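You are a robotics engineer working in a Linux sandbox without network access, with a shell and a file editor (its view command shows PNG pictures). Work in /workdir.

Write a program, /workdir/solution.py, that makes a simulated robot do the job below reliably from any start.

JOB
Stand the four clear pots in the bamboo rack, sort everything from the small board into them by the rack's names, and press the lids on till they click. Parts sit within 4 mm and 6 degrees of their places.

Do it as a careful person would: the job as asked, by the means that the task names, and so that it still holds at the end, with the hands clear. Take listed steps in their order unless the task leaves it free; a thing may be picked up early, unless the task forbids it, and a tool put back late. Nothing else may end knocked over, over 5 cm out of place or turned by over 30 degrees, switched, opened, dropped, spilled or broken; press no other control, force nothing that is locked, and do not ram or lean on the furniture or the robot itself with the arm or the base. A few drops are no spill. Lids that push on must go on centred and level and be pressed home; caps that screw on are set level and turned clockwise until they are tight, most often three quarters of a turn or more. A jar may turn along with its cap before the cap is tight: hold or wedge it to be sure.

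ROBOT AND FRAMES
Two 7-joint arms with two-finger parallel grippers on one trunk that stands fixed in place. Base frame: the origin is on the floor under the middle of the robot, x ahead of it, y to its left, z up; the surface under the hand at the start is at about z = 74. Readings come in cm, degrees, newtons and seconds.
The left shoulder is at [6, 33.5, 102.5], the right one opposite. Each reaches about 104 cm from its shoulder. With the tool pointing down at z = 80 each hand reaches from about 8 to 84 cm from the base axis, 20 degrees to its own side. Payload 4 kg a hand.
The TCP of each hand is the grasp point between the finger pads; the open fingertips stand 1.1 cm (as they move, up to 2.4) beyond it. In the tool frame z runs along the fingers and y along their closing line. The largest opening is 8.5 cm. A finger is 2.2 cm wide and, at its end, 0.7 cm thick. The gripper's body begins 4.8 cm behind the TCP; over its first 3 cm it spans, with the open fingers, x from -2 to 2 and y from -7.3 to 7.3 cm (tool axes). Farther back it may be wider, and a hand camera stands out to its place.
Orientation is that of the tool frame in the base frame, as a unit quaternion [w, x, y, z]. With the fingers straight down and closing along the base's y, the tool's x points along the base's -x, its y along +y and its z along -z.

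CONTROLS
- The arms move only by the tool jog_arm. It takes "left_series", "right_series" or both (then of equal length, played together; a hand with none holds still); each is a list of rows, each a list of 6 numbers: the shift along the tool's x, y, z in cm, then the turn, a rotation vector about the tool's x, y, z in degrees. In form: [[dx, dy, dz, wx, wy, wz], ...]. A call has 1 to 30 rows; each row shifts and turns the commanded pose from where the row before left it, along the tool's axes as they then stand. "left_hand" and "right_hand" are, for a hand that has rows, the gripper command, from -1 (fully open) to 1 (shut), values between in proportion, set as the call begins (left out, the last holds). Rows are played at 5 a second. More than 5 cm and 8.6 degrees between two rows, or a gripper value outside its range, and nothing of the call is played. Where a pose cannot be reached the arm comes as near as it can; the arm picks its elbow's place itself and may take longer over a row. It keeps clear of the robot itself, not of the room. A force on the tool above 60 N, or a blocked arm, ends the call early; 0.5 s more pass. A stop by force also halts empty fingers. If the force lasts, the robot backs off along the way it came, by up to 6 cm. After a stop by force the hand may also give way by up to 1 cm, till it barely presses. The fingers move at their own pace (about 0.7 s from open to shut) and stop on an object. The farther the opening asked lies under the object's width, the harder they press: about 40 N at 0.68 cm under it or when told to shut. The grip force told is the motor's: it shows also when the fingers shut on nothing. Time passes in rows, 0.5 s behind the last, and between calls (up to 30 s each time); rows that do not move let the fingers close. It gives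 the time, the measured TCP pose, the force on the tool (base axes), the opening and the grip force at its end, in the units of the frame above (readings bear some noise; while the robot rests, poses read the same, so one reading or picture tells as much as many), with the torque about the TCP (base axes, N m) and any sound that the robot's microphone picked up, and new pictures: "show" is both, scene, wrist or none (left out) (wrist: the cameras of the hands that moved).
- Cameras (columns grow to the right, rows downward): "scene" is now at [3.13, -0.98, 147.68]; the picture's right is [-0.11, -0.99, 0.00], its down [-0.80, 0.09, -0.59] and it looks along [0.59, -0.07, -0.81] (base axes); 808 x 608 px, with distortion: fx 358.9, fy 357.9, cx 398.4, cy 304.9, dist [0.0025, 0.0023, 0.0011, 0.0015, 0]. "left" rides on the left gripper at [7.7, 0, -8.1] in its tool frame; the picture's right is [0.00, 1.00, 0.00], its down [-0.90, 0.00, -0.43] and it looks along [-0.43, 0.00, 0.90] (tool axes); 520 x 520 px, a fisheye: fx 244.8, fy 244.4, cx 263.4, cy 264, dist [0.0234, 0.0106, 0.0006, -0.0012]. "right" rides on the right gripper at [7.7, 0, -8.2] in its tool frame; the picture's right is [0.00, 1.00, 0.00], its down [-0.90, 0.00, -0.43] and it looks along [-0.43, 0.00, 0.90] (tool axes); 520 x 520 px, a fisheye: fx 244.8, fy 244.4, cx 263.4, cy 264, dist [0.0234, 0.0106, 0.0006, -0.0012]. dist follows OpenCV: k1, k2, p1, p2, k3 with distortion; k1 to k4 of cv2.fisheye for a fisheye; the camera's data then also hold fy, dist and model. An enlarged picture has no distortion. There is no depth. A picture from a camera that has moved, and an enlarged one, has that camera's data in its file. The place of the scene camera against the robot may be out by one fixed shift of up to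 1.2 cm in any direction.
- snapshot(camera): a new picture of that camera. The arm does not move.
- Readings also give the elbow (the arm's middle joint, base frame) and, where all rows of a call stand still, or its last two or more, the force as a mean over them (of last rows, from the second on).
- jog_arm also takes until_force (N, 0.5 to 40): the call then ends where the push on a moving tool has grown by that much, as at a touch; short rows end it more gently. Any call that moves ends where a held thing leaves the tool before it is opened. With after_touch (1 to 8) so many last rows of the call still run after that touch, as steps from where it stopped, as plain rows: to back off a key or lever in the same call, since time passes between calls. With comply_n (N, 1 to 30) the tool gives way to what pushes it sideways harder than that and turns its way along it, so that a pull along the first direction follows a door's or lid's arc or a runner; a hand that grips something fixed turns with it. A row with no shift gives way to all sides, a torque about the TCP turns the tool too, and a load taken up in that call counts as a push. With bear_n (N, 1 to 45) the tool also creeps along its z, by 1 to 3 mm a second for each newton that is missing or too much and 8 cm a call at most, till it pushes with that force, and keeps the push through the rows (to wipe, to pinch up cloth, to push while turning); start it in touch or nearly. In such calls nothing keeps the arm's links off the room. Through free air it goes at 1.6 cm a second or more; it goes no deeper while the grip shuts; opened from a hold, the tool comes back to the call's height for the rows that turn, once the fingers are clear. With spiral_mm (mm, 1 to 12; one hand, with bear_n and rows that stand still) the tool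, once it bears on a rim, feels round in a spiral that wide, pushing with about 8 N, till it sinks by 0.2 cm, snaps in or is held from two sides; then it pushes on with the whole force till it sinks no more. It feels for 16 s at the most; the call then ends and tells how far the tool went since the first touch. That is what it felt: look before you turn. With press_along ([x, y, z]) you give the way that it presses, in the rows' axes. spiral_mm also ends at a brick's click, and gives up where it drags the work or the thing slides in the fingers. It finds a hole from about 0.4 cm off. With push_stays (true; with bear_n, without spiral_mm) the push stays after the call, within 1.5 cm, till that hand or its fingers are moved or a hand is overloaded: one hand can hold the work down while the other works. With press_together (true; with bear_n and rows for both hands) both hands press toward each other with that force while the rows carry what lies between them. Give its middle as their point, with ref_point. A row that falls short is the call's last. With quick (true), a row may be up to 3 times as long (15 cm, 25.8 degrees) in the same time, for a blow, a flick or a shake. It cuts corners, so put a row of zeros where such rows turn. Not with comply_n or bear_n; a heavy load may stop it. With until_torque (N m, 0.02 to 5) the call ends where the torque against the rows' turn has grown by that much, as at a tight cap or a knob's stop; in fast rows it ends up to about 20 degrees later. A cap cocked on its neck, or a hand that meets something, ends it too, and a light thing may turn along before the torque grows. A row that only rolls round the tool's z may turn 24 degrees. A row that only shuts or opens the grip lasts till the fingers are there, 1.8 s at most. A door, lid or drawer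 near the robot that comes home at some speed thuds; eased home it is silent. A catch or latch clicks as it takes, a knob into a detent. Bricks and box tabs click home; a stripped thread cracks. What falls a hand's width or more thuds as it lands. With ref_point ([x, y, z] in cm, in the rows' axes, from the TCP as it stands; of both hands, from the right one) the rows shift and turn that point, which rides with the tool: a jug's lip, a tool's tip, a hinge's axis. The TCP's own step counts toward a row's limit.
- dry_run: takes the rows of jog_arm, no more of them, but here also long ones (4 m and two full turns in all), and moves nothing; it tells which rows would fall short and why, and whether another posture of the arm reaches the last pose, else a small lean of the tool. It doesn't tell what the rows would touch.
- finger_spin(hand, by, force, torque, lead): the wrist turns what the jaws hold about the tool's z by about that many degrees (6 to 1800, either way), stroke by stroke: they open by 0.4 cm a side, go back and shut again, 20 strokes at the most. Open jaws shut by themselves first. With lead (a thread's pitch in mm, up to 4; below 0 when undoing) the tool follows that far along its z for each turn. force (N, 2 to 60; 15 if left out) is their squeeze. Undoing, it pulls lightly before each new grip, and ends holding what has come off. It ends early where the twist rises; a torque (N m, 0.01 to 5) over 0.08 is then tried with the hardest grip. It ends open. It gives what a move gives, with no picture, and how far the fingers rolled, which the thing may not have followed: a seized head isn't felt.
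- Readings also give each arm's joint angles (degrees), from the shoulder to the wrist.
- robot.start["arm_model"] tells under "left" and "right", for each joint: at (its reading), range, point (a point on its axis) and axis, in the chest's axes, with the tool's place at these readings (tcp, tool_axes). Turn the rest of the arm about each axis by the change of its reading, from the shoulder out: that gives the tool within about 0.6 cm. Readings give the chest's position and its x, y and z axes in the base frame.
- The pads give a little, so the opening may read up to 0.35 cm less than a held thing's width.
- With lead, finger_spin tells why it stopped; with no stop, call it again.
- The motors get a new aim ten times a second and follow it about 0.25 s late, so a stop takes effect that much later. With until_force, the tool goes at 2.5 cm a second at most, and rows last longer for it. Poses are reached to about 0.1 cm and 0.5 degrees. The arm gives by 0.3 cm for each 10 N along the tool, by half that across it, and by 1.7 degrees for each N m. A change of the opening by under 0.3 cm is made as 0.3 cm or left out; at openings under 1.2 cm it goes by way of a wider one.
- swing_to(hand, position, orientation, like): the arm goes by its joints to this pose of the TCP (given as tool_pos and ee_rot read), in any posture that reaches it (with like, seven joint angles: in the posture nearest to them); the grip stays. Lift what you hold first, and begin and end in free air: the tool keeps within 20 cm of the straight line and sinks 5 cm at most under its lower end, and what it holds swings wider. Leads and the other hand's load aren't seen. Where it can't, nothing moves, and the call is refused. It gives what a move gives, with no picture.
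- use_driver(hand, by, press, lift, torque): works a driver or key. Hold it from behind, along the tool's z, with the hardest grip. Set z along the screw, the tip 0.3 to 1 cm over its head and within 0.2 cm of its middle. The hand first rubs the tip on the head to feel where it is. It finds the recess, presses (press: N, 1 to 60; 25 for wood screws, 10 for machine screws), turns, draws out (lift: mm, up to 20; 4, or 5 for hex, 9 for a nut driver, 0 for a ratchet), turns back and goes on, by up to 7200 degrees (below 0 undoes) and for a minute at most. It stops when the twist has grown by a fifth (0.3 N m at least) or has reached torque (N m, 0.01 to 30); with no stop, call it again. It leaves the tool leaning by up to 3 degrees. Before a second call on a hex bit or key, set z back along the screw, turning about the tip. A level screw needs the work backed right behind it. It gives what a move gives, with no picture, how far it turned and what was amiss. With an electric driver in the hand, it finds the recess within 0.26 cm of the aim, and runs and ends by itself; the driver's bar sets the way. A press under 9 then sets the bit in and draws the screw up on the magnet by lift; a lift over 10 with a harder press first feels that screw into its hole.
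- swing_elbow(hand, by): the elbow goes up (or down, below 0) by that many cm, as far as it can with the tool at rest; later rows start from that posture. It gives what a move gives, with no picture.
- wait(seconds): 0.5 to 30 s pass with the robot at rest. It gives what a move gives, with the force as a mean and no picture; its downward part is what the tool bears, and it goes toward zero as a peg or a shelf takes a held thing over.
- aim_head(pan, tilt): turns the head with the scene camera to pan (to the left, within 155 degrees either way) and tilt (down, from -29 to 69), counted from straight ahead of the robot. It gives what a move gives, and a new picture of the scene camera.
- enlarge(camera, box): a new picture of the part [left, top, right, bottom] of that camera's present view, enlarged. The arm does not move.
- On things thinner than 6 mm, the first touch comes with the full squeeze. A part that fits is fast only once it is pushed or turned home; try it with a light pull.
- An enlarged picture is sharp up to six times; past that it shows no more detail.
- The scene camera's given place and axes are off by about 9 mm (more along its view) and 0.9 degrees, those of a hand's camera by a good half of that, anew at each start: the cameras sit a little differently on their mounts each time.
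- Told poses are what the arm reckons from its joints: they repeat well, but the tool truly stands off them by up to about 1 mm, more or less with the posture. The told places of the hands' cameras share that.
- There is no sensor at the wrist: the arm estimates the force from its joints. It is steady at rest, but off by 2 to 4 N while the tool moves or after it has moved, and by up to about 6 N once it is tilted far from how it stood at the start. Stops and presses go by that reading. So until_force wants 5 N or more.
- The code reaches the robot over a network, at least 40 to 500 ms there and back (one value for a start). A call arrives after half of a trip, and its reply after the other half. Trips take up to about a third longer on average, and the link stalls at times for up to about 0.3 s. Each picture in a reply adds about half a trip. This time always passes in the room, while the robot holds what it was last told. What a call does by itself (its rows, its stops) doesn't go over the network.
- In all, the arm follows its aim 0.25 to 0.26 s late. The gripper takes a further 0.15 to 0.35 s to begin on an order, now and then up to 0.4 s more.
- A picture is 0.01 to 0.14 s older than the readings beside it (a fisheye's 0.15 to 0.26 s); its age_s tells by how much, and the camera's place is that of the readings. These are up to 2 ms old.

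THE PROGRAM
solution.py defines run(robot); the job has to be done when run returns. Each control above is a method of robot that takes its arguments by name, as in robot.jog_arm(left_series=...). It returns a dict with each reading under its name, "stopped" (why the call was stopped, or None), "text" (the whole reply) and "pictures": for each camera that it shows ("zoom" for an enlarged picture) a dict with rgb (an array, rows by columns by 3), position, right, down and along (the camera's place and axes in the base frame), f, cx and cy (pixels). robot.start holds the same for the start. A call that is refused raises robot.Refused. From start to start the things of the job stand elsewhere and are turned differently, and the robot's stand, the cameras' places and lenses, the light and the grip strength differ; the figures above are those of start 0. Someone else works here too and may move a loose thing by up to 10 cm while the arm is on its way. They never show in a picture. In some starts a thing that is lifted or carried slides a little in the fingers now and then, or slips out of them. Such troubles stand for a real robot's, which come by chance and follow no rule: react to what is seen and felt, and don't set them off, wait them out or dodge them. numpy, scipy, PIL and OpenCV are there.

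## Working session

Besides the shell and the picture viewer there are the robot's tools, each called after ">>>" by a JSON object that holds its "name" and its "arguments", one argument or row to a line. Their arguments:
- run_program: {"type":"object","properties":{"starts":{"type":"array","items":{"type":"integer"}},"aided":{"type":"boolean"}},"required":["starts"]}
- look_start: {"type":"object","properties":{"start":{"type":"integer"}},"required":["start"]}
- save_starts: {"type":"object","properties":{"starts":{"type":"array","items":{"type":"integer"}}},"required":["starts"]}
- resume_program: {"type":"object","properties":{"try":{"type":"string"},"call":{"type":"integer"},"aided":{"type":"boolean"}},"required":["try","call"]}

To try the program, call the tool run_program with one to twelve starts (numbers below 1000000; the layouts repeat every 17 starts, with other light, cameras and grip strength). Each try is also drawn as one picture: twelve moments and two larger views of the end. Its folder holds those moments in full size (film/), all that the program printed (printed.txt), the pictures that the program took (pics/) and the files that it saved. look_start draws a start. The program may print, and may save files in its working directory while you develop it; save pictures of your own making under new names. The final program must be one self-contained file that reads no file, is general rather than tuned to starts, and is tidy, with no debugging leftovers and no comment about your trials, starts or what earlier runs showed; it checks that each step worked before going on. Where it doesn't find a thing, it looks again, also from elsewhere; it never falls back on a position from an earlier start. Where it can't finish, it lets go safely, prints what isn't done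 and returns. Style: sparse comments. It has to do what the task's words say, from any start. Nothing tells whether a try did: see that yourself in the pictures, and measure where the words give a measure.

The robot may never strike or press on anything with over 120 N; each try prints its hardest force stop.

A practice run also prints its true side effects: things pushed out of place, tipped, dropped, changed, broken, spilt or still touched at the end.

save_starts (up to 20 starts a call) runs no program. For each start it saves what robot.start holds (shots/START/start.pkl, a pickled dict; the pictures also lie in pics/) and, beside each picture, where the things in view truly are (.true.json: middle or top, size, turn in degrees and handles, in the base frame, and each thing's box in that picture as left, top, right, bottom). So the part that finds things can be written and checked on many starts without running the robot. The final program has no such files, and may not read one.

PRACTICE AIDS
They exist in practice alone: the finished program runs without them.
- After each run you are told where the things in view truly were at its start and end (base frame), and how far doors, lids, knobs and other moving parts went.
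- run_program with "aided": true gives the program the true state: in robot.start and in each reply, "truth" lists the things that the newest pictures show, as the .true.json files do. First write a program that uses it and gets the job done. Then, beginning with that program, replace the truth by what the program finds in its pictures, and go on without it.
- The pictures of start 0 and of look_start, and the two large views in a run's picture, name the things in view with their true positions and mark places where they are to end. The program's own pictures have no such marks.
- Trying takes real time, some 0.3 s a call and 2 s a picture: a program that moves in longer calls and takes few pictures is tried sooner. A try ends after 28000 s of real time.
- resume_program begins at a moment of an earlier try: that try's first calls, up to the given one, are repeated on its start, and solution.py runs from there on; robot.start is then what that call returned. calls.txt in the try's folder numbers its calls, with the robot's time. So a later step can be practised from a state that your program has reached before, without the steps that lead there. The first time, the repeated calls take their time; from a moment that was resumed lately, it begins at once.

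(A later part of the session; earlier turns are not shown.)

```bash
cd /workdir; python3 -c "
import json,glob
for s in range(17):
    th={}
    for c in ['scene','left','right']:
        for t in json.load(open(f'shots/{s}/pics/000_{c}.true.json'))['things']:
            th[(t['name'],tuple(t['centre']))]=t
    print('--- start',s)
    for k,t in sorted(th.items()):
        print('  ',t['name'],t['centre'],t['size'],t['yaw'],t['tilt'],t['foot_top_z'],{kk:v for kk,v in t.items() if kk not in ['name','centre','size','yaw','tilt','foot_top_z','box']})
"
```

```text
--- start 0
   bamboo prep rack [60.9, -12.9, 75.0] [42.0, 13.2, 2.0] -80.0 0 [74.0, 76.0] {}
   prep pot [40.0, -31.6, 76.7] [9.1, 9.1, 5.4] 3.0 0 [74.0, 79.4] {}
   prep pot [42.0, 6.4, 76.7] [9.1, 9.1, 5.4] -80.0 0 [74.0, 79.4] {}
   prep pot [43.0, -19.6, 76.7] [9.1, 9.1, 5.4] 93.0 0 [74.0, 79.4] {}
   prep pot [44.5, -7.8, 76.7] [9.1, 9.1, 5.4] -178.0 0 [74.0, 79.4] {}
   prep pot lid [45.3, -45.3, 75.6] [9.4, 9.4, 3.3] -107.0 0 [74.0, 77.3] {}
   prep pot lid [61.9, -44.3, 75.6] [9.4, 9.4, 3.3] 74.0 0 [74.0, 77.3] {}
   prep pot lid [76.1, -45.3, 75.6] [9.4, 9.4, 3.3] 167.0 0 [74.0, 77.3] {}
   prep pot lid [85.2, 21.9, 75.6] [9.4, 9.4, 3.3] -103.0 0 [74.0, 77.3] {}
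   scallion bunch [39.8, 19.2, 76.4] [6.0, 6.0, 2.1] -26.0 0 [75.4, 77.5] {}
   small jalapeno [54.0, 22.7, 76.4] [4.7, 4.6, 2.0] 123.0 0 [75.4, 77.4] {}
   small jalapeno [57.0, 35.8, 75.1] [4.7, 4.6, 2.0] -157.0 89 [71.9, 78.4] {}
   small peeled onion [43.8, 37.2, 75.6] [3.3, 3.1, 3.2] 28.0 0 [74.0, 77.1] {}
   small peeled onion [60.0, 9.9, 75.5] [3.3, 3.1, 3.2] 70.0 139 [73.0, 78.0] {}
   small peeled onion [64.5, 30.3, 75.6] [3.3, 3.1, 3.2] 104.0 0 [74.0, 77.1] {}
   thyme bunch [38.4, 29.8, 74.9] [5.4, 5.4, 1.8] -142.0 0 [74.0, 75.8] {}
--- start 1
   bamboo prep rack [65.5, -5.8, 75.0] [42.0, 13.2, 2.0] -90.0 0 [74.0, 76.0] {}
   prep pot [47.0, -26.3, 76.7] [9.1, 9.1, 5.4] -96.0 0 [74.0, 79.4] {}
   prep pot [48.7, -14.0, 76.7] [9.1, 9.1, 5.4] -89.0 0 [74.0, 79.4] {}
   prep pot [50.8, -2.2, 76.7] [9.1, 9.1, 5.4] -94.0 0 [74.0, 79.4] {}
   prep pot [50.8, 9.6, 76.7] [9.1, 9.1, 5.4] -91.0 0 [74.0, 79.4] {}
   prep pot lid [48.2, -39.7, 75.6] [9.4, 9.4, 3.3] -117.0 0 [74.0, 77.3] {}
   prep pot lid [63.1, -40.3, 75.6] [9.4, 9.4, 3.3] -97.0 0 [74.0, 77.3] {}
   prep pot lid [85.9, -38.1, 75.6] [9.4, 9.4, 3.3] 98.0 0 [74.0, 77.3] {}
   prep pot lid [88.5, 30.1, 75.6] [9.4, 9.4, 3.3] 171.0 0 [74.0, 77.3] {}
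   scallion bunch [48.7, 23.5, 76.4] [6.0, 6.0, 2.1] -128.0 0 [75.4, 77.5] {}
   small jalapeno [54.6, 42.8, 75.0] [4.7, 4.6, 2.0] -39.0 0 [74.0, 76.0] {}
   small jalapeno [55.4, 23.4, 76.4] [4.7, 4.6, 2.0] 37.0 0 [75.4, 77.4] {}
   small peeled onion [63.7, 43.2, 75.6] [3.3, 3.1, 3.2] 97.0 0 [74.0, 77.1] {}
   small peeled onion [68.1, 28.3, 75.6] [3.3, 3.1, 3.2] 58.0 0 [74.0, 77.1] {}
   small peeled onion [75.3, 20.8, 75.6] [3.3, 3.1, 3.2] -78.0 0 [74.0, 77.1] {}
   thyme bunch [68.0, 36.3, 74.9] [5.4, 5.4, 1.8] 23.0 0 [74.0, 75.8] {}
--- start 2
   bamboo prep rack [58.1, -19.0, 75.0] [42.0, 13.2, 2.0] -90.0 0 [74.0, 76.0] {}
   prep pot [42.6, -23.8, 76.7] [9.1, 9.1, 5.4] -88.0 0 [74.0, 79.4] {}
   prep pot [42.9, -37.5, 76.7] [9.1, 9.1, 5.4] -67.0 0 [74.0, 79.4] {}
   prep pot [43.7, -11.5, 76.7] [9.1, 9.1, 5.4] -81.0 0 [74.0, 79.4] {}
   prep pot [43.9, 0.1, 76.7] [9.1, 9.1, 5.4] -179.0 0 [74.0, 79.4] {}
   prep pot lid [38.3, -50.9, 75.6] [9.4, 9.4, 3.3] 98.0 0 [74.0, 77.3] {}
   prep pot lid [56.5, -49.2, 75.6] [9.4, 9.4, 3.3] -168.0 0 [74.0, 77.3] {}
   prep pot lid [76.7, 24.7, 75.6] [9.4, 9.4, 3.3] 67.0 0 [74.0, 77.3] {}
   prep pot lid [76.8, -46.6, 75.6] [9.4, 9.4, 3.3] 27.0 0 [74.0, 77.3] {}
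   scallion bunch [41.4, 13.0, 76.4] [6.0, 6.0, 2.1] -82.0 0 [75.4, 77.5] {}
   small jalapeno [37.8, 22.6, 75.1] [4.7, 4.6, 2.0] -139.0 64 [71.7, 78.4] {}
   small jalapeno [70.0, 3.1, 75.0] [4.7, 4.6, 2.0] 95.0 0 [74.0, 76.0] {}
   small peeled onion [38.9, 30.8, 75.6] [3.3, 3.1, 3.2] 152.0 0 [74.0, 77.1] {}
   small peeled onion [73.0, 10.1, 75.6] [3.3, 3.1, 3.2] -20.0 0 [74.0, 77.1] {}
   small peeled onion [78.5, 12.5, 75.6] [3.3, 3.1, 3.2] 165.0 0 [74.0, 77.1] {}
   thyme bunch [52.8, 33.6, 75.1] [5.4, 5.4, 1.8] 85.0 4 [74.0, 76.2] {}
--- start 3
   bamboo prep rack [66.7, -5.9, 75.0] [42.0, 13.2, 2.0] -92.0 0 [74.0, 76.0] {}
   prep pot [47.8, 12.9, 76.7] [9.1, 9.1, 5.4] -100.0 0 [74.0, 79.4] {}
   prep pot [49.1, -26.0, 76.7] [9.1, 9.1, 5.4] -88.0 0 [74.0, 79.4] {}
   prep pot [49.4, -14.3, 76.7] [9.1, 9.1, 5.4] -87.0 0 [74.0, 79.4] {}
   prep pot [50.1, -0.7, 76.7] [9.1, 9.1, 5.4] -164.0 0 [74.0, 79.4] {}
   prep pot lid [47.0, -39.7, 75.6] [9.4, 9.4, 3.3] 126.0 0 [74.0, 77.3] {}
   prep pot lid [65.1, -39.3, 75.6] [9.4, 9.4, 3.3] -88.0 0 [74.0, 77.3] {}
   prep pot lid [81.9, 25.6, 75.6] [9.4, 9.4, 3.3] 130.0 0 [74.0, 77.3] {}
   prep pot lid [84.6, -33.6, 75.6] [9.4, 9.4, 3.3] -95.0 0 [74.0, 77.3] {}
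   scallion bunch [46.2, 28.1, 76.4] [6.0, 6.0, 2.1] 54.0 0 [75.4, 77.5] {}
   small jalapeno [44.4, 39.1, 76.4] [4.7, 4.6, 2.0] -95.0 0 [75.4, 77.4] {}
   small jalapeno [55.5, 27.0, 76.4] [4.7, 4.6, 2.0] 43.0 0 [75.4, 77.4] {}
   small peeled onion [52.4, 43.1, 75.6] [3.3, 3.1, 3.2] 109.0 0 [74.0, 77.1] {}
   small peeled onion [67.8, 27.1, 75.6] [3.3, 3.1, 3.2] 135.0 0 [74.0, 77.1] {}
   small peeled onion [75.8, 36.8, 75.6] [3.3, 3.1, 3.2] -18.0 0 [74.0, 77.1] {}
   thyme bunch [68.2, 36.2, 74.9] [5.4, 5.4, 1.8] -79.0 0 [74.0, 75.8] {}
--- start 4
   bamboo prep rack [55.3, -15.8, 75.0] [42.0, 13.2, 2.0] -102.0 0 [74.0, 76.0] {}
   prep pot [37.3, -38.5, 76.7] [9.1, 9.1, 5.4] -85.0 0 [74.0, 79.4] {}
   prep pot [37.3, -10.1, 76.7] [9.1, 9.1, 5.4] -84.0 0 [74.0, 79.4] {}
   prep pot [37.8, -22.1, 76.7] [9.1, 9.1, 5.4] -87.0 0 [74.0, 79.4] {}
   prep pot [38.2, 1.2, 76.7] [9.1, 9.1, 5.4] -91.0 0 [74.0, 79.4] {}
   prep pot lid [38.8, -52.5, 75.6] [9.4, 9.4, 3.3] 75.0 0 [74.0, 77.3] {}
   prep pot lid [51.5, -45.8, 75.6] [9.4, 9.4, 3.3] -87.0 0 [74.0, 77.3] {}
   prep pot lid [64.7, -48.6, 75.6] [9.4, 9.4, 3.3] -170.0 0 [74.0, 77.3] {}
   prep pot lid [74.0, 13.4, 75.6] [9.4, 9.4, 3.3] 174.0 0 [74.0, 77.3] {}
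   scallion bunch [33.1, 11.6, 75.2] [6.0, 6.0, 2.1] -112.0 36 [71.8, 78.5] {}
   small jalapeno [44.0, 10.5, 76.4] [4.7, 4.6, 2.0] 87.0 0 [75.4, 77.4] {}
   small jalapeno [53.0, 18.0, 76.4] [4.7, 4.6, 2.0] -33.0 0 [75.4, 77.4] {}
   small peeled onion [54.1, 30.4, 75.6] [3.3, 3.1, 3.2] 85.0 0 [74.0, 77.1] {}
   small peeled onion [61.9, 24.2, 75.6] [3.3, 3.1, 3.2] 171.0 0 [74.0, 77.1] {}
   small peeled onion [70.0, 23.1, 75.6] [3.3, 3.1, 3.2] -110.0 0 [74.0, 77.1] {}
   thyme bunch [36.0, 26.2, 76.3] [5.4, 5.4, 1.8] 114.0 0 [75.4, 77.2] {}
--- start 5
   bamboo prep rack [58.0, -4.5, 75.0] [42.0, 13.2, 2.0] -92.0 0 [74.0, 76.0] {}
   prep pot [40.3, -28.6, 76.7] [9.1, 9.1, 5.4] 96.0 0 [74.0, 79.4] {}
   prep pot [41.9, 10.9, 76.7] [9.1, 9.1, 5.4] -94.0 0 [74.0, 79.4] {}
   prep pot [42.1, -1.3, 76.7] [9.1, 9.1, 5.4] -83.0 0 [74.0, 79.4] {}
   prep pot [42.5, -12.9, 76.7] [9.1, 9.1, 5.4] -91.0 0 [74.0, 79.4] {}
   prep pot lid [41.7, -42.4, 75.6] [9.4, 9.4, 3.3] -139.0 0 [74.0, 77.3] {}
   prep pot lid [55.9, -38.5, 75.6] [9.4, 9.4, 3.3] 72.0 0 [74.0, 77.3] {}
   prep pot lid [71.2, -43.1, 75.6] [9.4, 9.4, 3.3] -35.0 0 [74.0, 77.3] {}
   prep pot lid [77.5, 33.5, 75.6] [9.4, 9.4, 3.3] 151.0 0 [74.0, 77.3] {}
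   scallion bunch [36.5, 23.2, 75.8] [6.0, 6.0, 2.1] -43.0 20 [73.3, 78.2] {}
   small jalapeno [46.6, 22.6, 76.4] [4.7, 4.6, 2.0] 35.0 0 [75.4, 77.4] {}
   small jalapeno [60.5, 44.6, 75.0] [4.7, 4.6, 2.0] -63.0 0 [74.0, 76.0] {}
   small peeled onion [56.4, 25.9, 77.0] [3.3, 3.1, 3.2] 138.0 0 [75.4, 78.5] {}
   small peeled onion [68.9, 15.6, 75.6] [3.3, 3.1, 3.2] -92.0 0 [74.0, 77.1] {}
   small peeled onion [78.3, 21.7, 75.6] [3.3, 3.1, 3.2] -36.0 0 [74.0, 77.1] {}
   thyme bunch [35.5, 33.7, 74.9] [5.4, 5.4, 1.8] 28.0 0 [74.0, 75.8] {}
--- start 6
   bamboo prep rack [65.5, -12.8, 75.0] [42.0, 13.2, 2.0] -95.0 0 [74.0, 76.0] {}
   prep pot [48.1, -30.6, 76.7] [9.1, 9.1, 5.4] -91.0 0 [74.0, 79.4] {}
   prep pot [48.6, 5.1, 76.7] [9.1, 9.1, 5.4] -82.0 0 [74.0, 79.4] {}
   prep pot [49.1, -18.9, 76.7] [9.1, 9.1, 5.4] -91.0 0 [74.0, 79.4] {}
   prep pot [49.5, -7.3, 76.7] [9.1, 9.1, 5.4] -93.0 0 [74.0, 79.4] {}
   prep pot lid [47.8, -42.8, 75.6] [9.4, 9.4, 3.3] -83.0 0 [74.0, 77.3] {}
   prep pot lid [63.6, -45.4, 75.6] [9.4, 9.4, 3.3] -67.0 0 [74.0, 77.3] {}
   prep pot lid [73.7, 21.6, 75.6] [9.4, 9.4, 3.3] -84.0 0 [74.0, 77.3] {}
   prep pot lid [84.5, -41.9, 75.6] [9.4, 9.4, 3.3] 123.0 0 [74.0, 77.3] {}
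   scallion bunch [46.5, 19.5, 76.4] [6.0, 6.0, 2.1] 103.0 0 [75.4, 77.5] {}
   small jalapeno [50.0, 37.0, 75.0] [4.7, 4.6, 2.0] -123.0 0 [74.0, 76.0] {}
   small jalapeno [76.5, 31.5, 75.0] [4.7, 4.6, 2.0] -94.0 0 [74.0, 76.0] {}
   small peeled onion [48.3, 26.5, 77.0] [3.3, 3.1, 3.2] -2.0 0 [75.4, 78.5] {}
   small peeled onion [62.4, 13.8, 77.0] [3.3, 3.1, 3.2] -53.0 0 [75.4, 78.5] {}
   small peeled onion [82.7, 21.3, 75.6] [3.3, 3.1, 3.2] 123.0 0 [74.0, 77.1] {}
   thyme bunch [66.2, 36.8, 74.9] [5.4, 5.4, 1.8] -24.0 0 [74.0, 75.8] {}
--- start 7
   bamboo prep rack [57.0, -10.8, 75.0] [42.0, 13.2, 2.0] -92.0 0 [74.0, 76.0] {}
   prep pot [41.8, -30.1, 76.7] [9.1, 9.1, 5.4] -88.0 0 [74.0, 79.4] {}
   prep pot [42.4, -6.8, 76.7] [9.1, 9.1, 5.4] -85.0 0 [74.0, 79.4] {}
   prep pot [42.6, -19.0, 76.7] [9.1, 9.1, 5.4] -88.0 0 [74.0, 79.4] {}
   prep pot [43.3, 4.9, 76.7] [9.1, 9.1, 5.4] -88.0 0 [74.0, 79.4] {}
   prep pot lid [41.8, -43.9, 75.6] [9.4, 9.4, 3.3] -84.0 0 [74.0, 77.3] {}
   prep pot lid [55.1, -39.9, 75.6] [9.4, 9.4, 3.3] -86.0 0 [74.0, 77.3] {}
   prep pot lid [70.9, -42.6, 75.6] [9.4, 9.4, 3.3] 17.0 0 [74.0, 77.3] {}
   prep pot lid [75.8, 16.5, 75.6] [9.4, 9.4, 3.3] -169.0 0 [74.0, 77.3] {}
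   scallion bunch [50.0, 38.4, 75.2] [6.0, 6.0, 2.1] -115.0 4 [73.9, 76.5] {}
   small jalapeno [53.3, 24.5, 76.4] [4.7, 4.6, 2.0] -180.0 0 [75.4, 77.4] {}
   small jalapeno [73.4, 29.6, 75.0] [4.7, 4.6, 2.0] 49.0 0 [74.0, 76.0] {}
   small peeled onion [59.5, 25.3, 77.0] [3.3, 3.1, 3.2] 48.0 0 [75.4, 78.5] {}
   small peeled onion [60.6, 38.5, 75.6] [3.3, 3.1, 3.2] 124.0 0 [74.0, 77.1] {}
   small peeled onion [68.1, -9.5, 75.6] [3.3, 3.1, 3.2] -84.0 0 [74.0, 77.1] {}
   thyme bunch [41.2, 22.0, 76.3] [5.4, 5.4, 1.8] -53.0 0 [75.4, 77.2] {}
--- start 8
   bamboo prep rack [56.7, -9.2, 75.0] [42.0, 13.2, 2.0] -89.0 0 [74.0, 76.0] {}
   prep pot [39.9, -31.1, 76.7] [9.1, 9.1, 5.4] 84.0 0 [74.0, 79.4] {}
   prep pot [40.8, 6.3, 76.7] [9.1, 9.1, 5.4] -84.0 0 [74.0, 79.4] {}
   prep pot [42.3, -6.8, 76.7] [9.1, 9.1, 5.4] -98.0 0 [74.0, 79.4] {}
   prep pot [43.5, -18.2, 76.7] [9.1, 9.1, 5.4] -90.0 0 [74.0, 79.4] {}
   prep pot lid [45.8, -46.5, 75.6] [9.4, 9.4, 3.3] -53.0 0 [74.0, 77.3] {}
   prep pot lid [61.2, -45.5, 75.6] [9.4, 9.4, 3.3] -152.0 0 [74.0, 77.3] {}
   prep pot lid [80.6, 19.2, 75.6] [9.4, 9.4, 3.3] 114.0 0 [74.0, 77.3] {}
   prep pot lid [81.9, -40.5, 75.6] [9.4, 9.4, 3.3] 13.0 0 [74.0, 77.3] {}
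   scallion bunch [38.3, 17.8, 76.0] [6.0, 6.0, 2.1] 158.0 22 [73.6, 78.5] {}
   small jalapeno [44.7, 28.4, 76.4] [4.7, 4.6, 2.0] -42.0 0 [75.4, 77.4] {}
   small jalapeno [46.5, 36.3, 75.0] [4.7, 4.6, 2.0] 20.0 0 [74.0, 76.0] {}
   small peeled onion [53.8, 38.6, 75.6] [3.3, 3.1, 3.2] 114.0 0 [74.0, 77.1] {}
   small peeled onion [61.0, 36.7, 75.6] [3.3, 3.1, 3.2] 27.0 0 [74.0, 77.1] {}
   small peeled onion [68.4, 6.2, 75.6] [3.3, 3.1, 3.2] 31.0 0 [74.0, 77.1] {}
   thyme bunch [66.8, 29.7, 74.9] [5.4, 5.4, 1.8] 172.0 0 [74.0, 75.8] {}
--- start 9
   bamboo prep rack [58.0, -12.0, 75.0] [42.0, 13.2, 2.0] -90.0 0 [74.0, 76.0] {}
   prep pot [41.8, 5.8, 76.7] [9.1, 9.1, 5.4] -180.0 0 [74.0, 79.4] {}
   prep pot [43.1, -32.5, 76.7] [9.1, 9.1, 5.4] 129.0 0 [74.0, 79.4] {}
   prep pot [43.3, -6.8, 76.7] [9.1, 9.1, 5.4] -98.0 0 [74.0, 79.4] {}
   prep pot [44.0, -18.3, 76.7] [9.1, 9.1, 5.4] -90.0 0 [74.0, 79.4] {}
   prep pot lid [43.2, -47.1, 75.6] [9.4, 9.4, 3.3] 38.0 0 [74.0, 77.3] {}
   prep pot lid [57.8, -41.8, 75.6] [9.4, 9.4, 3.3] -98.0 0 [74.0, 77.3] {}
   prep pot lid [77.0, -42.2, 75.6] [9.4, 9.4, 3.3] -146.0 0 [74.0, 77.3] {}
   prep pot lid [82.0, 25.7, 75.6] [9.4, 9.4, 3.3] -44.0 0 [74.0, 77.3] {}
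   scallion bunch [43.3, 16.9, 76.4] [6.0, 6.0, 2.1] 168.0 0 [75.4, 77.5] {}
   small jalapeno [57.6, 30.8, 76.4] [4.7, 4.6, 2.0] -44.0 0 [75.4, 77.4] {}
   small jalapeno [65.7, 33.1, 75.0] [4.7, 4.6, 2.0] 167.0 0 [74.0, 76.0] {}
   small peeled onion [42.8, 35.3, 75.6] [3.3, 3.1, 3.2] -101.0 0 [74.0, 77.1] {}
   small peeled onion [48.5, 38.7, 75.6] [3.3, 3.1, 3.2] 56.0 0 [74.0, 77.1] {}
   small peeled onion [60.6, 11.0, 75.6] [3.3, 3.1, 3.2] 164.0 66 [72.9, 78.3] {}
   thyme bunch [43.7, 27.9, 76.3] [5.4, 5.4, 1.8] -142.0 0 [75.4, 77.2] {}
--- start 10
   bamboo prep rack [66.6, -7.8, 75.0] [42.0, 13.2, 2.0] -98.0 0 [74.0, 76.0] {}
   prep pot [47.4, -1.6, 76.7] [9.1, 9.1, 5.4] -82.0 0 [74.0, 79.4] {}
   prep pot [47.6, -27.7, 76.7] [9.1, 9.1, 5.4] -91.0 0 [74.0, 79.4] {}
   prep pot [49.4, 10.5, 76.7] [9.1, 9.1, 5.4] -95.0 0 [74.0, 79.4] {}
   prep pot [49.7, -14.1, 76.7] [9.1, 9.1, 5.4] -84.0 0 [74.0, 79.4] {}
   prep pot lid [46.0, -40.7, 75.6] [9.4, 9.4, 3.3] 53.0 0 [74.0, 77.3] {}
   prep pot lid [62.0, -37.5, 75.6] [9.4, 9.4, 3.3] -15.0 0 [74.0, 77.3] {}
   prep pot lid [75.1, 25.6, 75.6] [9.4, 9.4, 3.3] -120.0 0 [74.0, 77.3] {}
   prep pot lid [84.8, -39.6, 75.6] [9.4, 9.4, 3.3] -32.0 0 [74.0, 77.3] {}
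   scallion bunch [53.4, 24.2, 76.4] [6.0, 6.0, 2.1] -36.0 0 [75.4, 77.5] {}
   small jalapeno [55.2, 33.0, 76.4] [4.7, 4.6, 2.0] 171.0 0 [75.4, 77.4] {}
   small jalapeno [70.5, 40.1, 75.0] [4.7, 4.6, 2.0] 32.0 0 [74.0, 76.0] {}
   small peeled onion [52.9, 40.9, 75.6] [3.3, 3.1, 3.2] 134.0 0 [74.0, 77.1] {}
   small peeled onion [62.0, 16.1, 75.6] [3.3, 3.1, 3.2] -5.0 90 [73.5, 77.6] {}
   small peeled onion [67.8, 43.8, 75.7] [3.3, 3.1, 3.2] -146.0 41 [73.1, 78.2] {}
   thyme bunch [42.6, 38.4, 75.0] [5.4, 5.4, 1.8] -178.0 38 [71.9, 78.0] {}
--- start 11
   bamboo prep rack [57.6, -12.7, 75.0] [42.0, 13.2, 2.0] -92.0 0 [74.0, 76.0] {}
   prep pot [40.9, -30.0, 76.7] [9.1, 9.1, 5.4] -23.0 0 [74.0, 79.4] {}
   prep pot [42.2, -6.8, 76.7] [9.1, 9.1, 5.4] -88.0 0 [74.0, 79.4] {}
   prep pot [43.5, -18.2, 76.7] [9.1, 9.1, 5.4] -90.0 0 [74.0, 79.4] {}
   prep pot [43.5, 6.2, 76.7] [9.1, 9.1, 5.4] -90.0 0 [74.0, 79.4] {}
   prep pot lid [42.1, -45.8, 75.6] [9.4, 9.4, 3.3] 121.0 0 [74.0, 77.3] {}
   prep pot lid [55.6, -42.2, 75.6] [9.4, 9.4, 3.3] -85.0 0 [74.0, 77.3] {}
   prep pot lid [69.0, -44.0, 75.6] [9.4, 9.4, 3.3] -38.0 0 [74.0, 77.3] {}
   prep pot lid [70.3, 18.3, 75.6] [9.4, 9.4, 3.3] -129.0 0 [74.0, 77.3] {}
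   scallion bunch [42.9, 18.1, 76.4] [6.0, 6.0, 2.1] -128.0 0 [75.4, 77.5] {}
   small jalapeno [54.2, 11.4, 75.1] [4.7, 4.6, 2.0] -45.0 64 [71.7, 78.4] {}
   small jalapeno [54.8, 37.9, 74.8] [4.7, 4.6, 2.0] -115.0 126 [71.5, 78.0] {}
   small peeled onion [59.2, 30.8, 77.0] [3.3, 3.1, 3.2] -16.0 0 [75.4, 78.5] {}
   small peeled onion [66.1, 36.0, 75.6] [3.3, 3.1, 3.2] -51.0 0 [74.0, 77.1] {}
   small peeled onion [69.3, 6.2, 75.6] [3.3, 3.1, 3.2] 93.0 0 [74.0, 77.1] {}
   thyme bunch [43.3, 35.5, 75.5] [5.4, 5.4, 1.8] 14.0 14 [73.7, 77.4] {}
--- start 12
   bamboo prep rack [73.7, -4.9, 75.0] [42.0, 13.2, 2.0] -91.0 0 [74.0, 76.0] {}
   prep pot [53.0, 11.2, 76.7] [9.1, 9.1, 5.4] -86.0 0 [74.0, 79.4] {}
   prep pot [53.5, -28.2, 76.7] [9.1, 9.1, 5.4] -83.0 0 [74.0, 79.4] {}
   prep pot [55.5, -1.2, 76.7] [9.1, 9.1, 5.4] -88.0 0 [74.0, 79.4] {}
   prep pot [58.3, -13.7, 76.7] [9.1, 9.1, 5.4] 178.0 0 [74.0, 79.4] {}
   prep pot lid [53.2, -44.2, 75.6] [9.4, 9.4, 3.3] -125.0 0 [74.0, 77.3] {}
   prep pot lid [68.0, -35.4, 75.6] [9.4, 9.4, 3.3] 46.0 0 [74.0, 77.3] {}
   prep pot lid [85.7, 25.6, 75.6] [9.4, 9.4, 3.3] 131.0 0 [74.0, 77.3] {}
   prep pot lid [86.9, -37.4, 75.6] [9.4, 9.4, 3.3] 26.0 0 [74.0, 77.3] {}
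   scallion bunch [51.1, 22.0, 76.4] [6.0, 6.0, 2.1] 174.0 0 [75.4, 77.5] {}
   small jalapeno [60.2, 28.5, 76.4] [4.7, 4.6, 2.0] -73.0 0 [75.4, 77.4] {}
   small jalapeno [78.3, 39.4, 75.0] [4.7, 4.6, 2.0] -156.0 0 [74.0, 76.0] {}
   small peeled onion [59.4, 42.0, 75.6] [3.3, 3.1, 3.2] -163.0 0 [74.0, 77.1] {}
   small peeled onion [63.0, 35.3, 77.0] [3.3, 3.1, 3.2] 24.0 0 [75.4, 78.5] {}
   small peeled onion [67.9, 21.7, 77.0] [3.3, 3.1, 3.2] -10.0 0 [75.4, 78.5] {}
   thyme bunch [50.0, 31.8, 76.3] [5.4, 5.4, 1.8] -67.0 0 [75.4, 77.2] {}
--- start 13
   bamboo prep rack [57.5, -10.1, 75.0] [42.0, 13.2, 2.0] -91.0 0 [74.0, 76.0] {}
   prep pot [43.5, -30.2, 76.7] [9.1, 9.1, 5.4] -90.0 0 [74.0, 79.4] {}
   prep pot [44.0, -6.9, 76.7] [9.1, 9.1, 5.4] -82.0 0 [74.0, 79.4] {}
   prep pot [44.3, -19.4, 76.7] [9.1, 9.1, 5.4] -90.0 0 [74.0, 79.4] {}
   prep pot [44.4, 5.2, 76.7] [9.1, 9.1, 5.4] -91.0 0 [74.0, 79.4] {}
   prep pot lid [41.0, -44.2, 75.6] [9.4, 9.4, 3.3] -159.0 0 [74.0, 77.3] {}
   prep pot lid [57.7, -38.7, 75.6] [9.4, 9.4, 3.3] -10.0 0 [74.0, 77.3] {}
   prep pot lid [75.7, -41.0, 75.6] [9.4, 9.4, 3.3] 106.0 0 [74.0, 77.3] {}
   prep pot lid [81.0, 19.6, 75.6] [9.4, 9.4, 3.3] 2.0 0 [74.0, 77.3] {}
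   scallion bunch [40.8, 36.2, 75.0] [6.0, 6.0, 2.1] -4.0 0 [74.0, 76.1] {}
   small jalapeno [50.9, 15.1, 76.4] [4.7, 4.6, 2.0] 7.0 0 [75.4, 77.4] {}
   small jalapeno [58.1, 15.5, 76.4] [4.7, 4.6, 2.0] -14.0 0 [75.4, 77.4] {}
   small peeled onion [57.9, 36.9, 75.6] [3.3, 3.1, 3.2] -14.0 0 [74.0, 77.1] {}
   small peeled onion [63.8, 24.0, 75.6] [3.3, 3.1, 3.2] 26.0 0 [74.0, 77.1] {}
   small peeled onion [68.3, 9.6, 75.6] [3.3, 3.1, 3.2] 166.0 0 [74.0, 77.1] {}
   thyme bunch [37.8, 22.5, 74.9] [5.4, 5.4, 1.8] -153.0 0 [74.0, 75.8] {}
--- start 14
   bamboo prep rack [62.1, -11.3, 75.0] [42.0, 13.2, 2.0] -88.0 0 [74.0, 76.0] {}
   prep pot [47.3, -6.2, 76.7] [9.1, 9.1, 5.4] -82.0 0 [74.0, 79.4] {}
   prep pot [47.6, -32.7, 76.7] [9.1, 9.1, 5.4] -85.0 0 [74.0, 79.4] {}
   prep pot [48.5, -18.2, 76.7] [9.1, 9.1, 5.4] -90.0 0 [74.0, 79.4] {}
   prep pot [48.5, 6.0, 76.7] [9.1, 9.1, 5.4] -90.0 0 [74.0, 79.4] {}
   prep pot lid [52.7, -47.2, 75.6] [9.4, 9.4, 3.3] -174.0 0 [74.0, 77.3] {}
   prep pot lid [67.2, -44.9, 75.6] [9.4, 9.4, 3.3] 66.0 0 [74.0, 77.3] {}
   prep pot lid [82.0, 24.7, 75.6] [9.4, 9.4, 3.3] -141.0 0 [74.0, 77.3] {}
   prep pot lid [86.8, -38.3, 75.6] [9.4, 9.4, 3.3] 116.0 0 [74.0, 77.3] {}
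   scallion bunch [47.0, 15.9, 76.4] [6.0, 6.0, 2.1] -159.0 0 [75.4, 77.5] {}
   small jalapeno [62.8, 17.5, 76.4] [4.7, 4.6, 2.0] 42.0 0 [75.4, 77.4] {}
   small jalapeno [63.8, 26.0, 76.4] [4.7, 4.6, 2.0] 80.0 0 [75.4, 77.4] {}
   small peeled onion [49.2, 37.2, 75.6] [3.3, 3.1, 3.2] -9.0 0 [74.0, 77.1] {}
   small peeled onion [73.8, 4.4, 75.6] [3.3, 3.1, 3.2] -141.0 0 [74.0, 77.1] {}
   small peeled onion [75.2, 12.1, 75.6] [3.3, 3.1, 3.2] 19.0 0 [74.0, 77.1] {}
   thyme bunch [62.9, 37.3, 74.9] [5.4, 5.4, 1.8] 23.0 0 [74.0, 75.8] {}
--- start 15
   bamboo prep rack [57.5, -11.0, 75.0] [42.0, 13.2, 2.0] -91.0 0 [74.0, 76.0] {}
   prep pot [39.0, 7.0, 76.7] [9.1, 9.1, 5.4] 7.0 0 [74.0, 79.4] {}
   prep pot [40.9, -17.9, 76.7] [9.1, 9.1, 5.4] 177.0 0 [74.0, 79.4] {}
   prep pot [42.0, -29.5, 76.7] [9.1, 9.1, 5.4] -83.0 0 [74.0, 79.4] {}
   prep pot [42.6, -5.4, 76.7] [9.1, 9.1, 5.4] -101.0 0 [74.0, 79.4] {}
   prep pot lid [39.6, -43.0, 75.6] [9.4, 9.4, 3.3] -61.0 0 [74.0, 77.3] {}
   prep pot lid [53.6, -45.5, 75.6] [9.4, 9.4, 3.3] -92.0 0 [74.0, 77.3] {}
   prep pot lid [66.6, -42.3, 75.6] [9.4, 9.4, 3.3] -73.0 0 [74.0, 77.3] {}
   prep pot lid [83.5, 19.1, 75.6] [9.4, 9.4, 3.3] 44.0 0 [74.0, 77.3] {}
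   scallion bunch [56.3, 37.7, 75.2] [6.0, 6.0, 2.1] -117.0 3 [73.9, 76.5] {}
   small jalapeno [60.5, 15.1, 76.4] [4.7, 4.6, 2.0] -140.0 0 [75.4, 77.4] {}
   small jalapeno [69.9, 8.3, 75.0] [4.7, 4.6, 2.0] 95.0 0 [74.0, 76.0] {}
   small peeled onion [42.0, 36.0, 75.6] [3.3, 3.1, 3.2] 32.0 0 [74.0, 77.1] {}
   small peeled onion [66.2, 29.0, 75.6] [3.3, 3.1, 3.2] -48.0 0 [74.0, 77.1] {}
   small peeled onion [70.7, -5.8, 75.6] [3.3, 3.1, 3.2] -172.0 0 [74.0, 77.1] {}
   thyme bunch [40.1, 28.7, 76.3] [5.4, 5.4, 1.8] 165.0 0 [75.4, 77.2] {}
--- start 16
   bamboo prep rack [63.0, -17.0, 75.0] [42.0, 13.2, 2.0] -90.0 0 [74.0, 76.0] {}
   prep pot [46.6, -0.1, 76.7] [9.1, 9.1, 5.4] -88.0 0 [74.0, 79.4] {}
   prep pot [48.2, -12.0, 76.7] [9.1, 9.1, 5.4] -96.0 0 [74.0, 79.4] {}
   prep pot [48.4, -23.8, 76.7] [9.1, 9.1, 5.4] -83.0 0 [74.0, 79.4] {}
   prep pot [49.9, -36.4, 76.7] [9.1, 9.1, 5.4] 178.0 0 [74.0, 79.4] {}
   prep pot lid [47.6, -49.1, 75.6] [9.4, 9.4, 3.3] 1.0 0 [74.0, 77.3] {}
   prep pot lid [59.3, -51.5, 75.6] [9.4, 9.4, 3.3] -96.0 0 [74.0, 77.3] {}
   prep pot lid [74.2, 14.0, 75.6] [9.4, 9.4, 3.3] 74.0 0 [74.0, 77.3] {}
   prep pot lid [75.4, -49.8, 75.6] [9.4, 9.4, 3.3] -15.0 0 [74.0, 77.3] {}
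   scallion bunch [42.9, 14.4, 75.9] [6.0, 6.0, 2.1] -42.0 20 [73.5, 78.4] {}
   small jalapeno [41.1, 21.7, 75.0] [4.7, 4.6, 2.0] 153.0 158 [73.0, 77.0] {}
   small jalapeno [62.2, 32.9, 75.0] [4.7, 4.6, 2.0] 137.0 0 [74.0, 76.0] {}
   small peeled onion [46.3, 31.6, 75.6] [3.3, 3.1, 3.2] -18.0 0 [74.0, 77.1] {}
   small peeled onion [68.9, 28.5, 75.6] [3.3, 3.1, 3.2] -68.0 0 [74.0, 77.1] {}
   small peeled onion [75.9, 25.7, 75.6] [3.3, 3.1, 3.2] 145.0 0 [74.0, 77.1] {}
   thyme bunch [74.5, 2.2, 74.9] [5.4, 5.4, 1.8] 102.0 0 [74.0, 75.8] {}
```

View /workdir/shots/0/pics/000_scene.png

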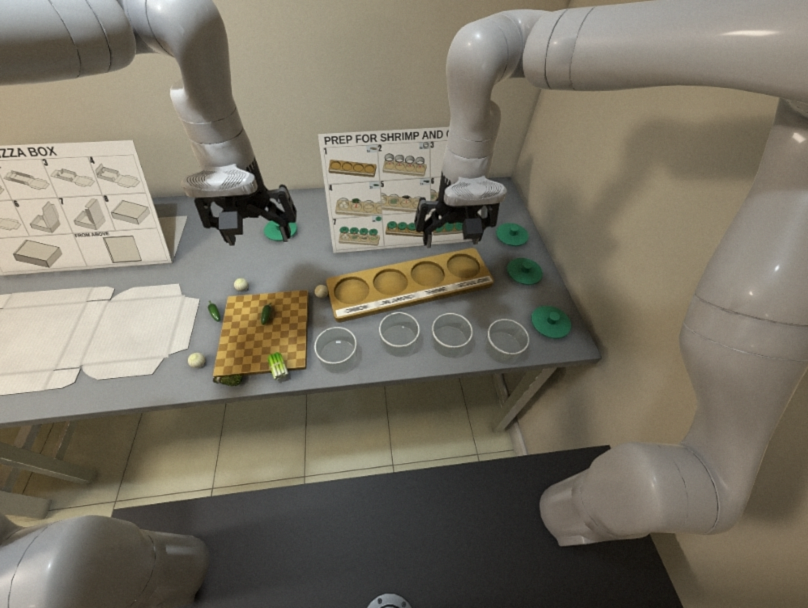

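```bash
cd /workdir; mkdir -p dev; python3 -c "
import cv2, numpy as np
ims=[cv2.imread(f'shots/{s}/pics/000_scene.png')[120:460,130:680] for s in range(17)]
for i,im in enumerate(ims): cv2.putText(im,str(i),(5,25),0,0.9,(0,0,255),2)
ims.append(ims[0]*0)
for k in range(2):
    rows=[np.hstack(ims[k*9+r*3:k*9+r*3+3]) for r in range(3)]
    cv2.imwrite(f'dev/m{k}.png',np.vstack(rows))
"
```

```text
(no output)
```

View /workdir/dev/m0.png

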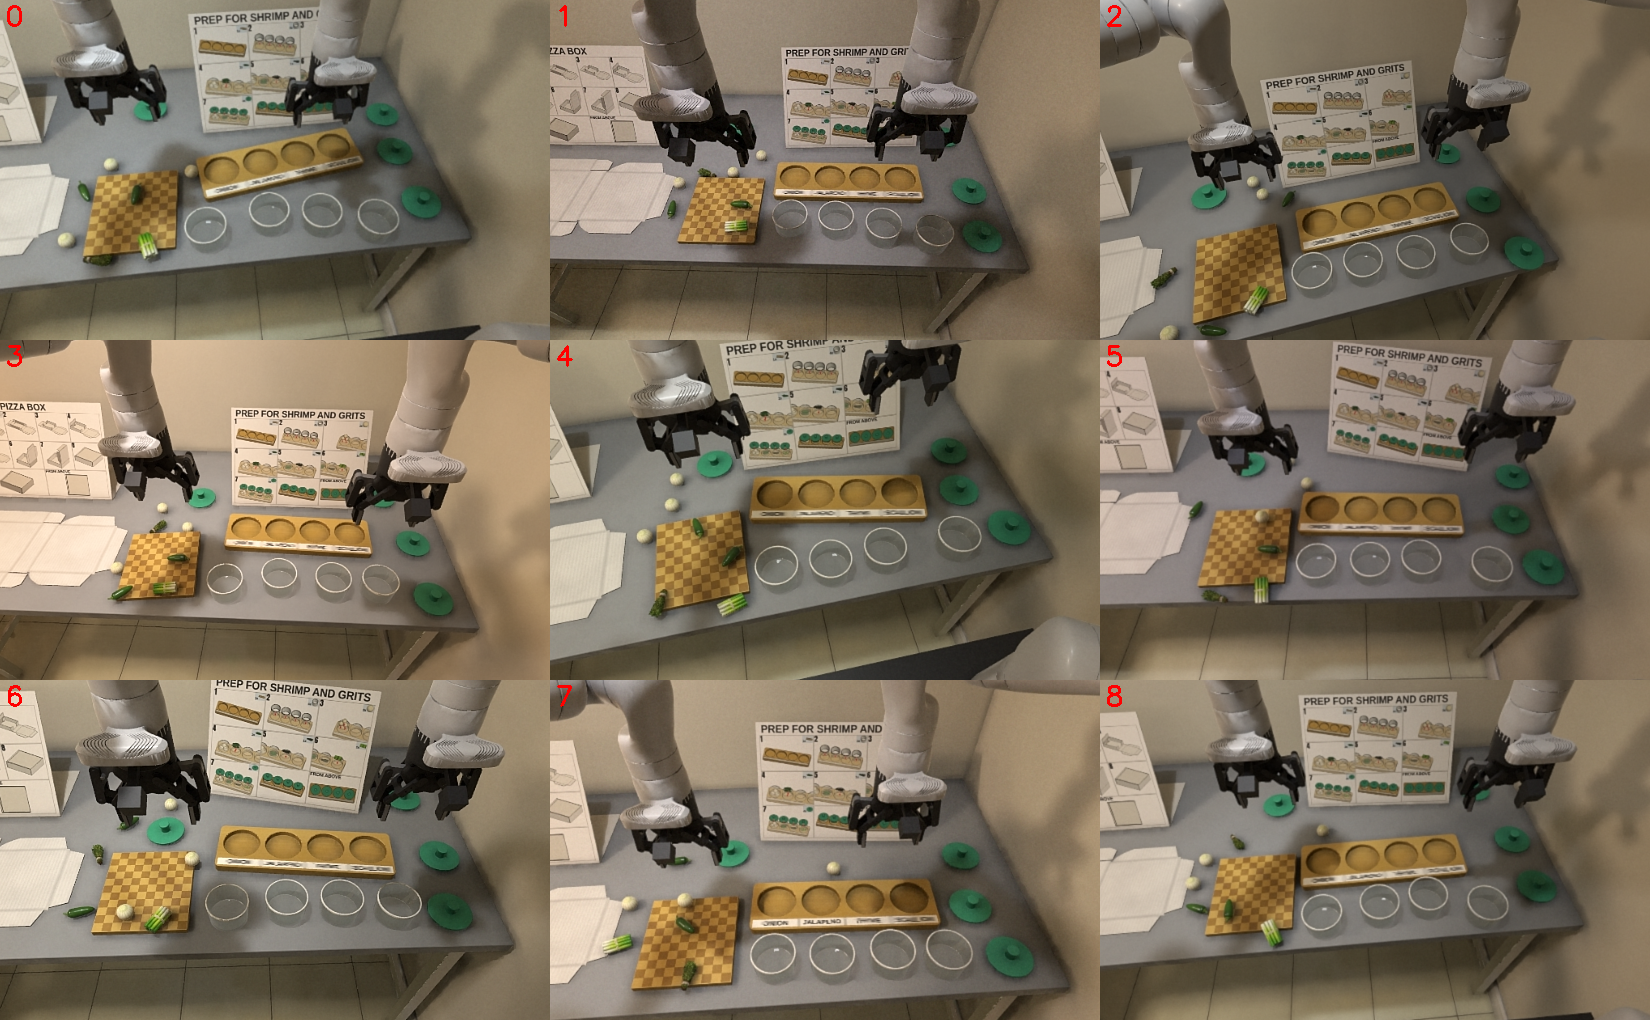

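View /workdir/dev/m1.png

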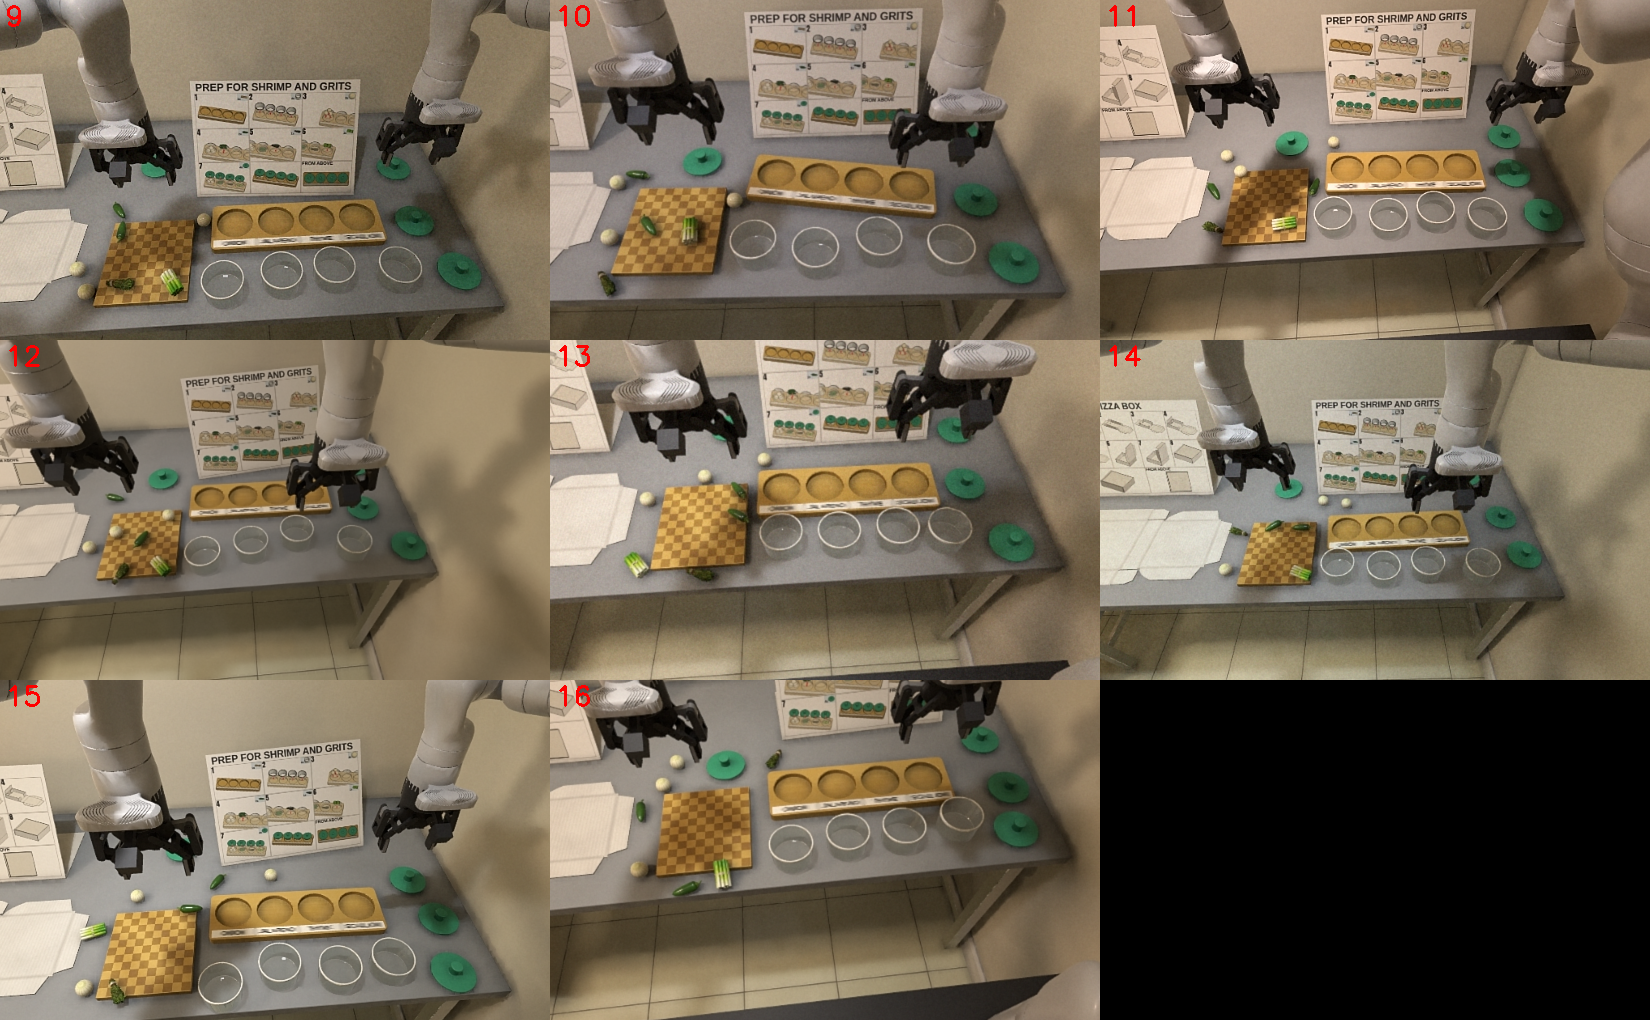

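```bash
cd /workdir; cat > solution.py <<'EOF'
import numpy as np, pickle
from scipy.spatial.transform import Rotation as Rot

def run(robot):
    s = robot.start
    print(s.keys())
    r = robot.jog_arm(left_series=[[0,4,-2,0,0,0]]*4, right_series=[[0,-4,-3,0,0,0]]*4, show='scene')
    print(r['text'])
    r = robot.enlarge(camera='scene', box=[310,120,490,260])
    print(r['text'])
    print({k:(v if k!='rgb' else v.shape) for k,v in r['pictures']['zoom'].items()})
    r = robot.enlarge(camera='scene', box=[320,240,500,370])
    r = robot.enlarge(camera='scene', box=[180,265,340,395])
    r = robot.enlarge(camera='scene', box=[470,270,590,370])
    r = robot.enlarge(camera='right', box=[150,150,370,370])
    print({k:(v if k!='rgb' else v.shape) for k,v in r['pictures']['zoom'].items()})
    print(r['text'])
    for b in ([315,140,400,200],[380,135,465,195],[320,185,405,250],[390,180,475,245]):
        r = robot.enlarge(camera='scene', box=b)
EOF
```

```text
(no output)
```

>>> {"name": "run_program", "arguments": {
  "starts": [0],
  "aided": true
}}

```text
start 0: the program ran to its end; ended at 2 s after 10 calls; force stops 0; side effects: none; picture: runs/002_start0/film.png
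truly, at the start (base frame, cm): bamboo prep rack middle [60.9, -12.9, 75.0], turned -80.0 degrees; prep pot middle [42.0, 6.4, 76.7], turned -80.0 degrees; prep pot middle [44.5, -7.8, 76.7], turned -178.0 degrees; prep pot middle [43.0, -19.6, 76.7], turned 93.0 degrees; prep pot middle [40.0, -31.6, 76.7], turned 3.0 degrees; small peeled onion middle [64.5, 30.3, 75.6], turned 104.0 degrees; small peeled onion middle [43.8, 37.2, 75.6], turned 28.0 degrees; small peeled onion middle [60.0, 9.9, 75.5], turned 70.0 degrees; small jalapeno middle [57.0, 35.8, 75.1], turned -157.0 degrees; small jalapeno middle [54.0, 22.7, 76.4], turned 123.0 degrees; thyme bunch middle [38.4, 29.8, 74.9], turned -142.0 degrees; scallion bunch middle [39.8, 19.2, 76.4], turned -26.0 degrees; prep pot lid middle [45.3, -45.3, 75.6], turned -107.0 degrees; prep pot lid middle [61.9, -44.3, 75.6], turned 74.0 degrees; prep pot lid middle [76.1, -45.3, 75.6], turned 167.0 degrees; prep pot lid middle [85.2, 21.9, 75.6], turned -103.0 degrees
truly, at the end (base frame, cm): bamboo prep rack middle [60.9, -12.9, 75.0], turned -80.0 degrees; prep pot middle [42.0, 6.4, 76.7], turned -80.0 degrees; prep pot middle [44.5, -7.8, 76.7], turned -178.0 degrees; prep pot middle [43.0, -19.6, 76.7], turned 93.0 degrees; prep pot middle [40.0, -31.6, 76.7], turned 3.0 degrees; small peeled onion middle [64.5, 30.3, 75.6], turned 104.0 degrees; small peeled onion middle [43.8, 37.2, 75.6], turned 28.0 degrees; small peeled onion middle [60.0, 9.9, 75.5], turned 70.0 degrees; small jalapeno middle [57.0, 35.8, 75.1], turned -157.0 degrees; small jalapeno middle [54.0, 22.7, 76.4], turned 123.0 degrees; thyme bunch middle [38.4, 29.8, 74.9], turned -142.0 degrees; scallion bunch middle [39.8, 19.2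, 76.4], turned -26.0 degrees; prep pot lid middle [45.3, -45.3, 75.6], turned -107.0 degrees; prep pot lid middle [61.9, -44.3, 75.6], turned 74.0 degrees; prep pot lid middle [76.1, -45.3, 75.6], turned 167.0 degrees; prep pot lid middle [85.2, 21.9, 75.6], turned -103.0 degrees
dict_keys(['stopped', 'text', 't', 'left_tool_pos', 'left_ee_rot', 'left_wrist_force', 'left_wrist_torque', 'left_width', 'left_gripper_force', 'left_joint angles', 'left_elbow', 'right_tool_pos', 'right_ee_rot', 'right_wrist_force', 'right_wrist_torque', 'right_width', 'right_gripper_force', 'right_joint angles', 'right_elbow', 'chest position', 'chest axes', 'head pan, tilt', 'truth', 'pictures', 'arm_model'])
t: 1.5
left_tool_pos: [51.7, 32.85, 111.09]
left_ee_rot: [0.001, 0.0, 1.0, -0.001]
left_wrist_force: [0.0, -0.4, -0.1]
left_wrist_torque: [0.0, -0.14, 0.0]
left_width: 8.51
left_gripper_force: 0.0
left_joint angles: [-23.9, 24.2, -39.7, 69.3, 15.1, 91.4, 167.3]
left_elbow: [21.1, 40.51, 141.01]
right_tool_pos: [51.16, -34.33, 111.34]
right_ee_rot: [0.001, 0.0, 1.0, 0.001]
right_wrist_force: [1.1, -0.1, -0.5]
right_wrist_torque: [0.05, 0.24, -0.08]
right_width: 8.51
right_gripper_force: 0.0
right_joint angles: [-30.4, 25.3, -48.0, 69.8, 18.4, 92.4, 166.1]
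right_elbow: [20.8, -42.49, 140.71]
left joints allow a turn about the tool's z of: [10.0, -360.0]
right joints allow a turn about the tool's z of: [360.0, -40.0]
chest position: [0.01, -0.01, 102.47]
chest axes: [[1.0, 0.0, 0.0], [0.0, 1.0, 0.0], [0.0, 0.0, 1.0]]
head pan, tilt: [-6.4, 53.9]
4.33 times; it has an f, cx and cy of its own
{'position': array([  3.13,  -0.98, 147.68]), 'right': array([-0.1111, -0.9938,  0.    ]), 'down': array([-0.8026,  0.0897, -0.5897]), 'along': array([ 0.5861, -0.0655, -0.8076]), 'f': 1554.0, 'cx': 397.7, 'cy': 804.0, 'age_s': 0.028, 'rgb': (609, 808, 3)}
{'position': array([ 43.46, -34.33, 119.39]), 'right': array([0.0025, 1.    , 0.001 ]), 'down': array([ 0.9018, -0.0027,  0.432 ]), 'along': array([ 4.320e-01, -2.000e-04, -9.018e-01]), 'f': 502.4, 'cx': 268.9, 'cy': 270.7, 'age_s': 0.216, 'rgb': (520, 520, 3)}
2.05 times; it has an f, cx and cy of its own
```

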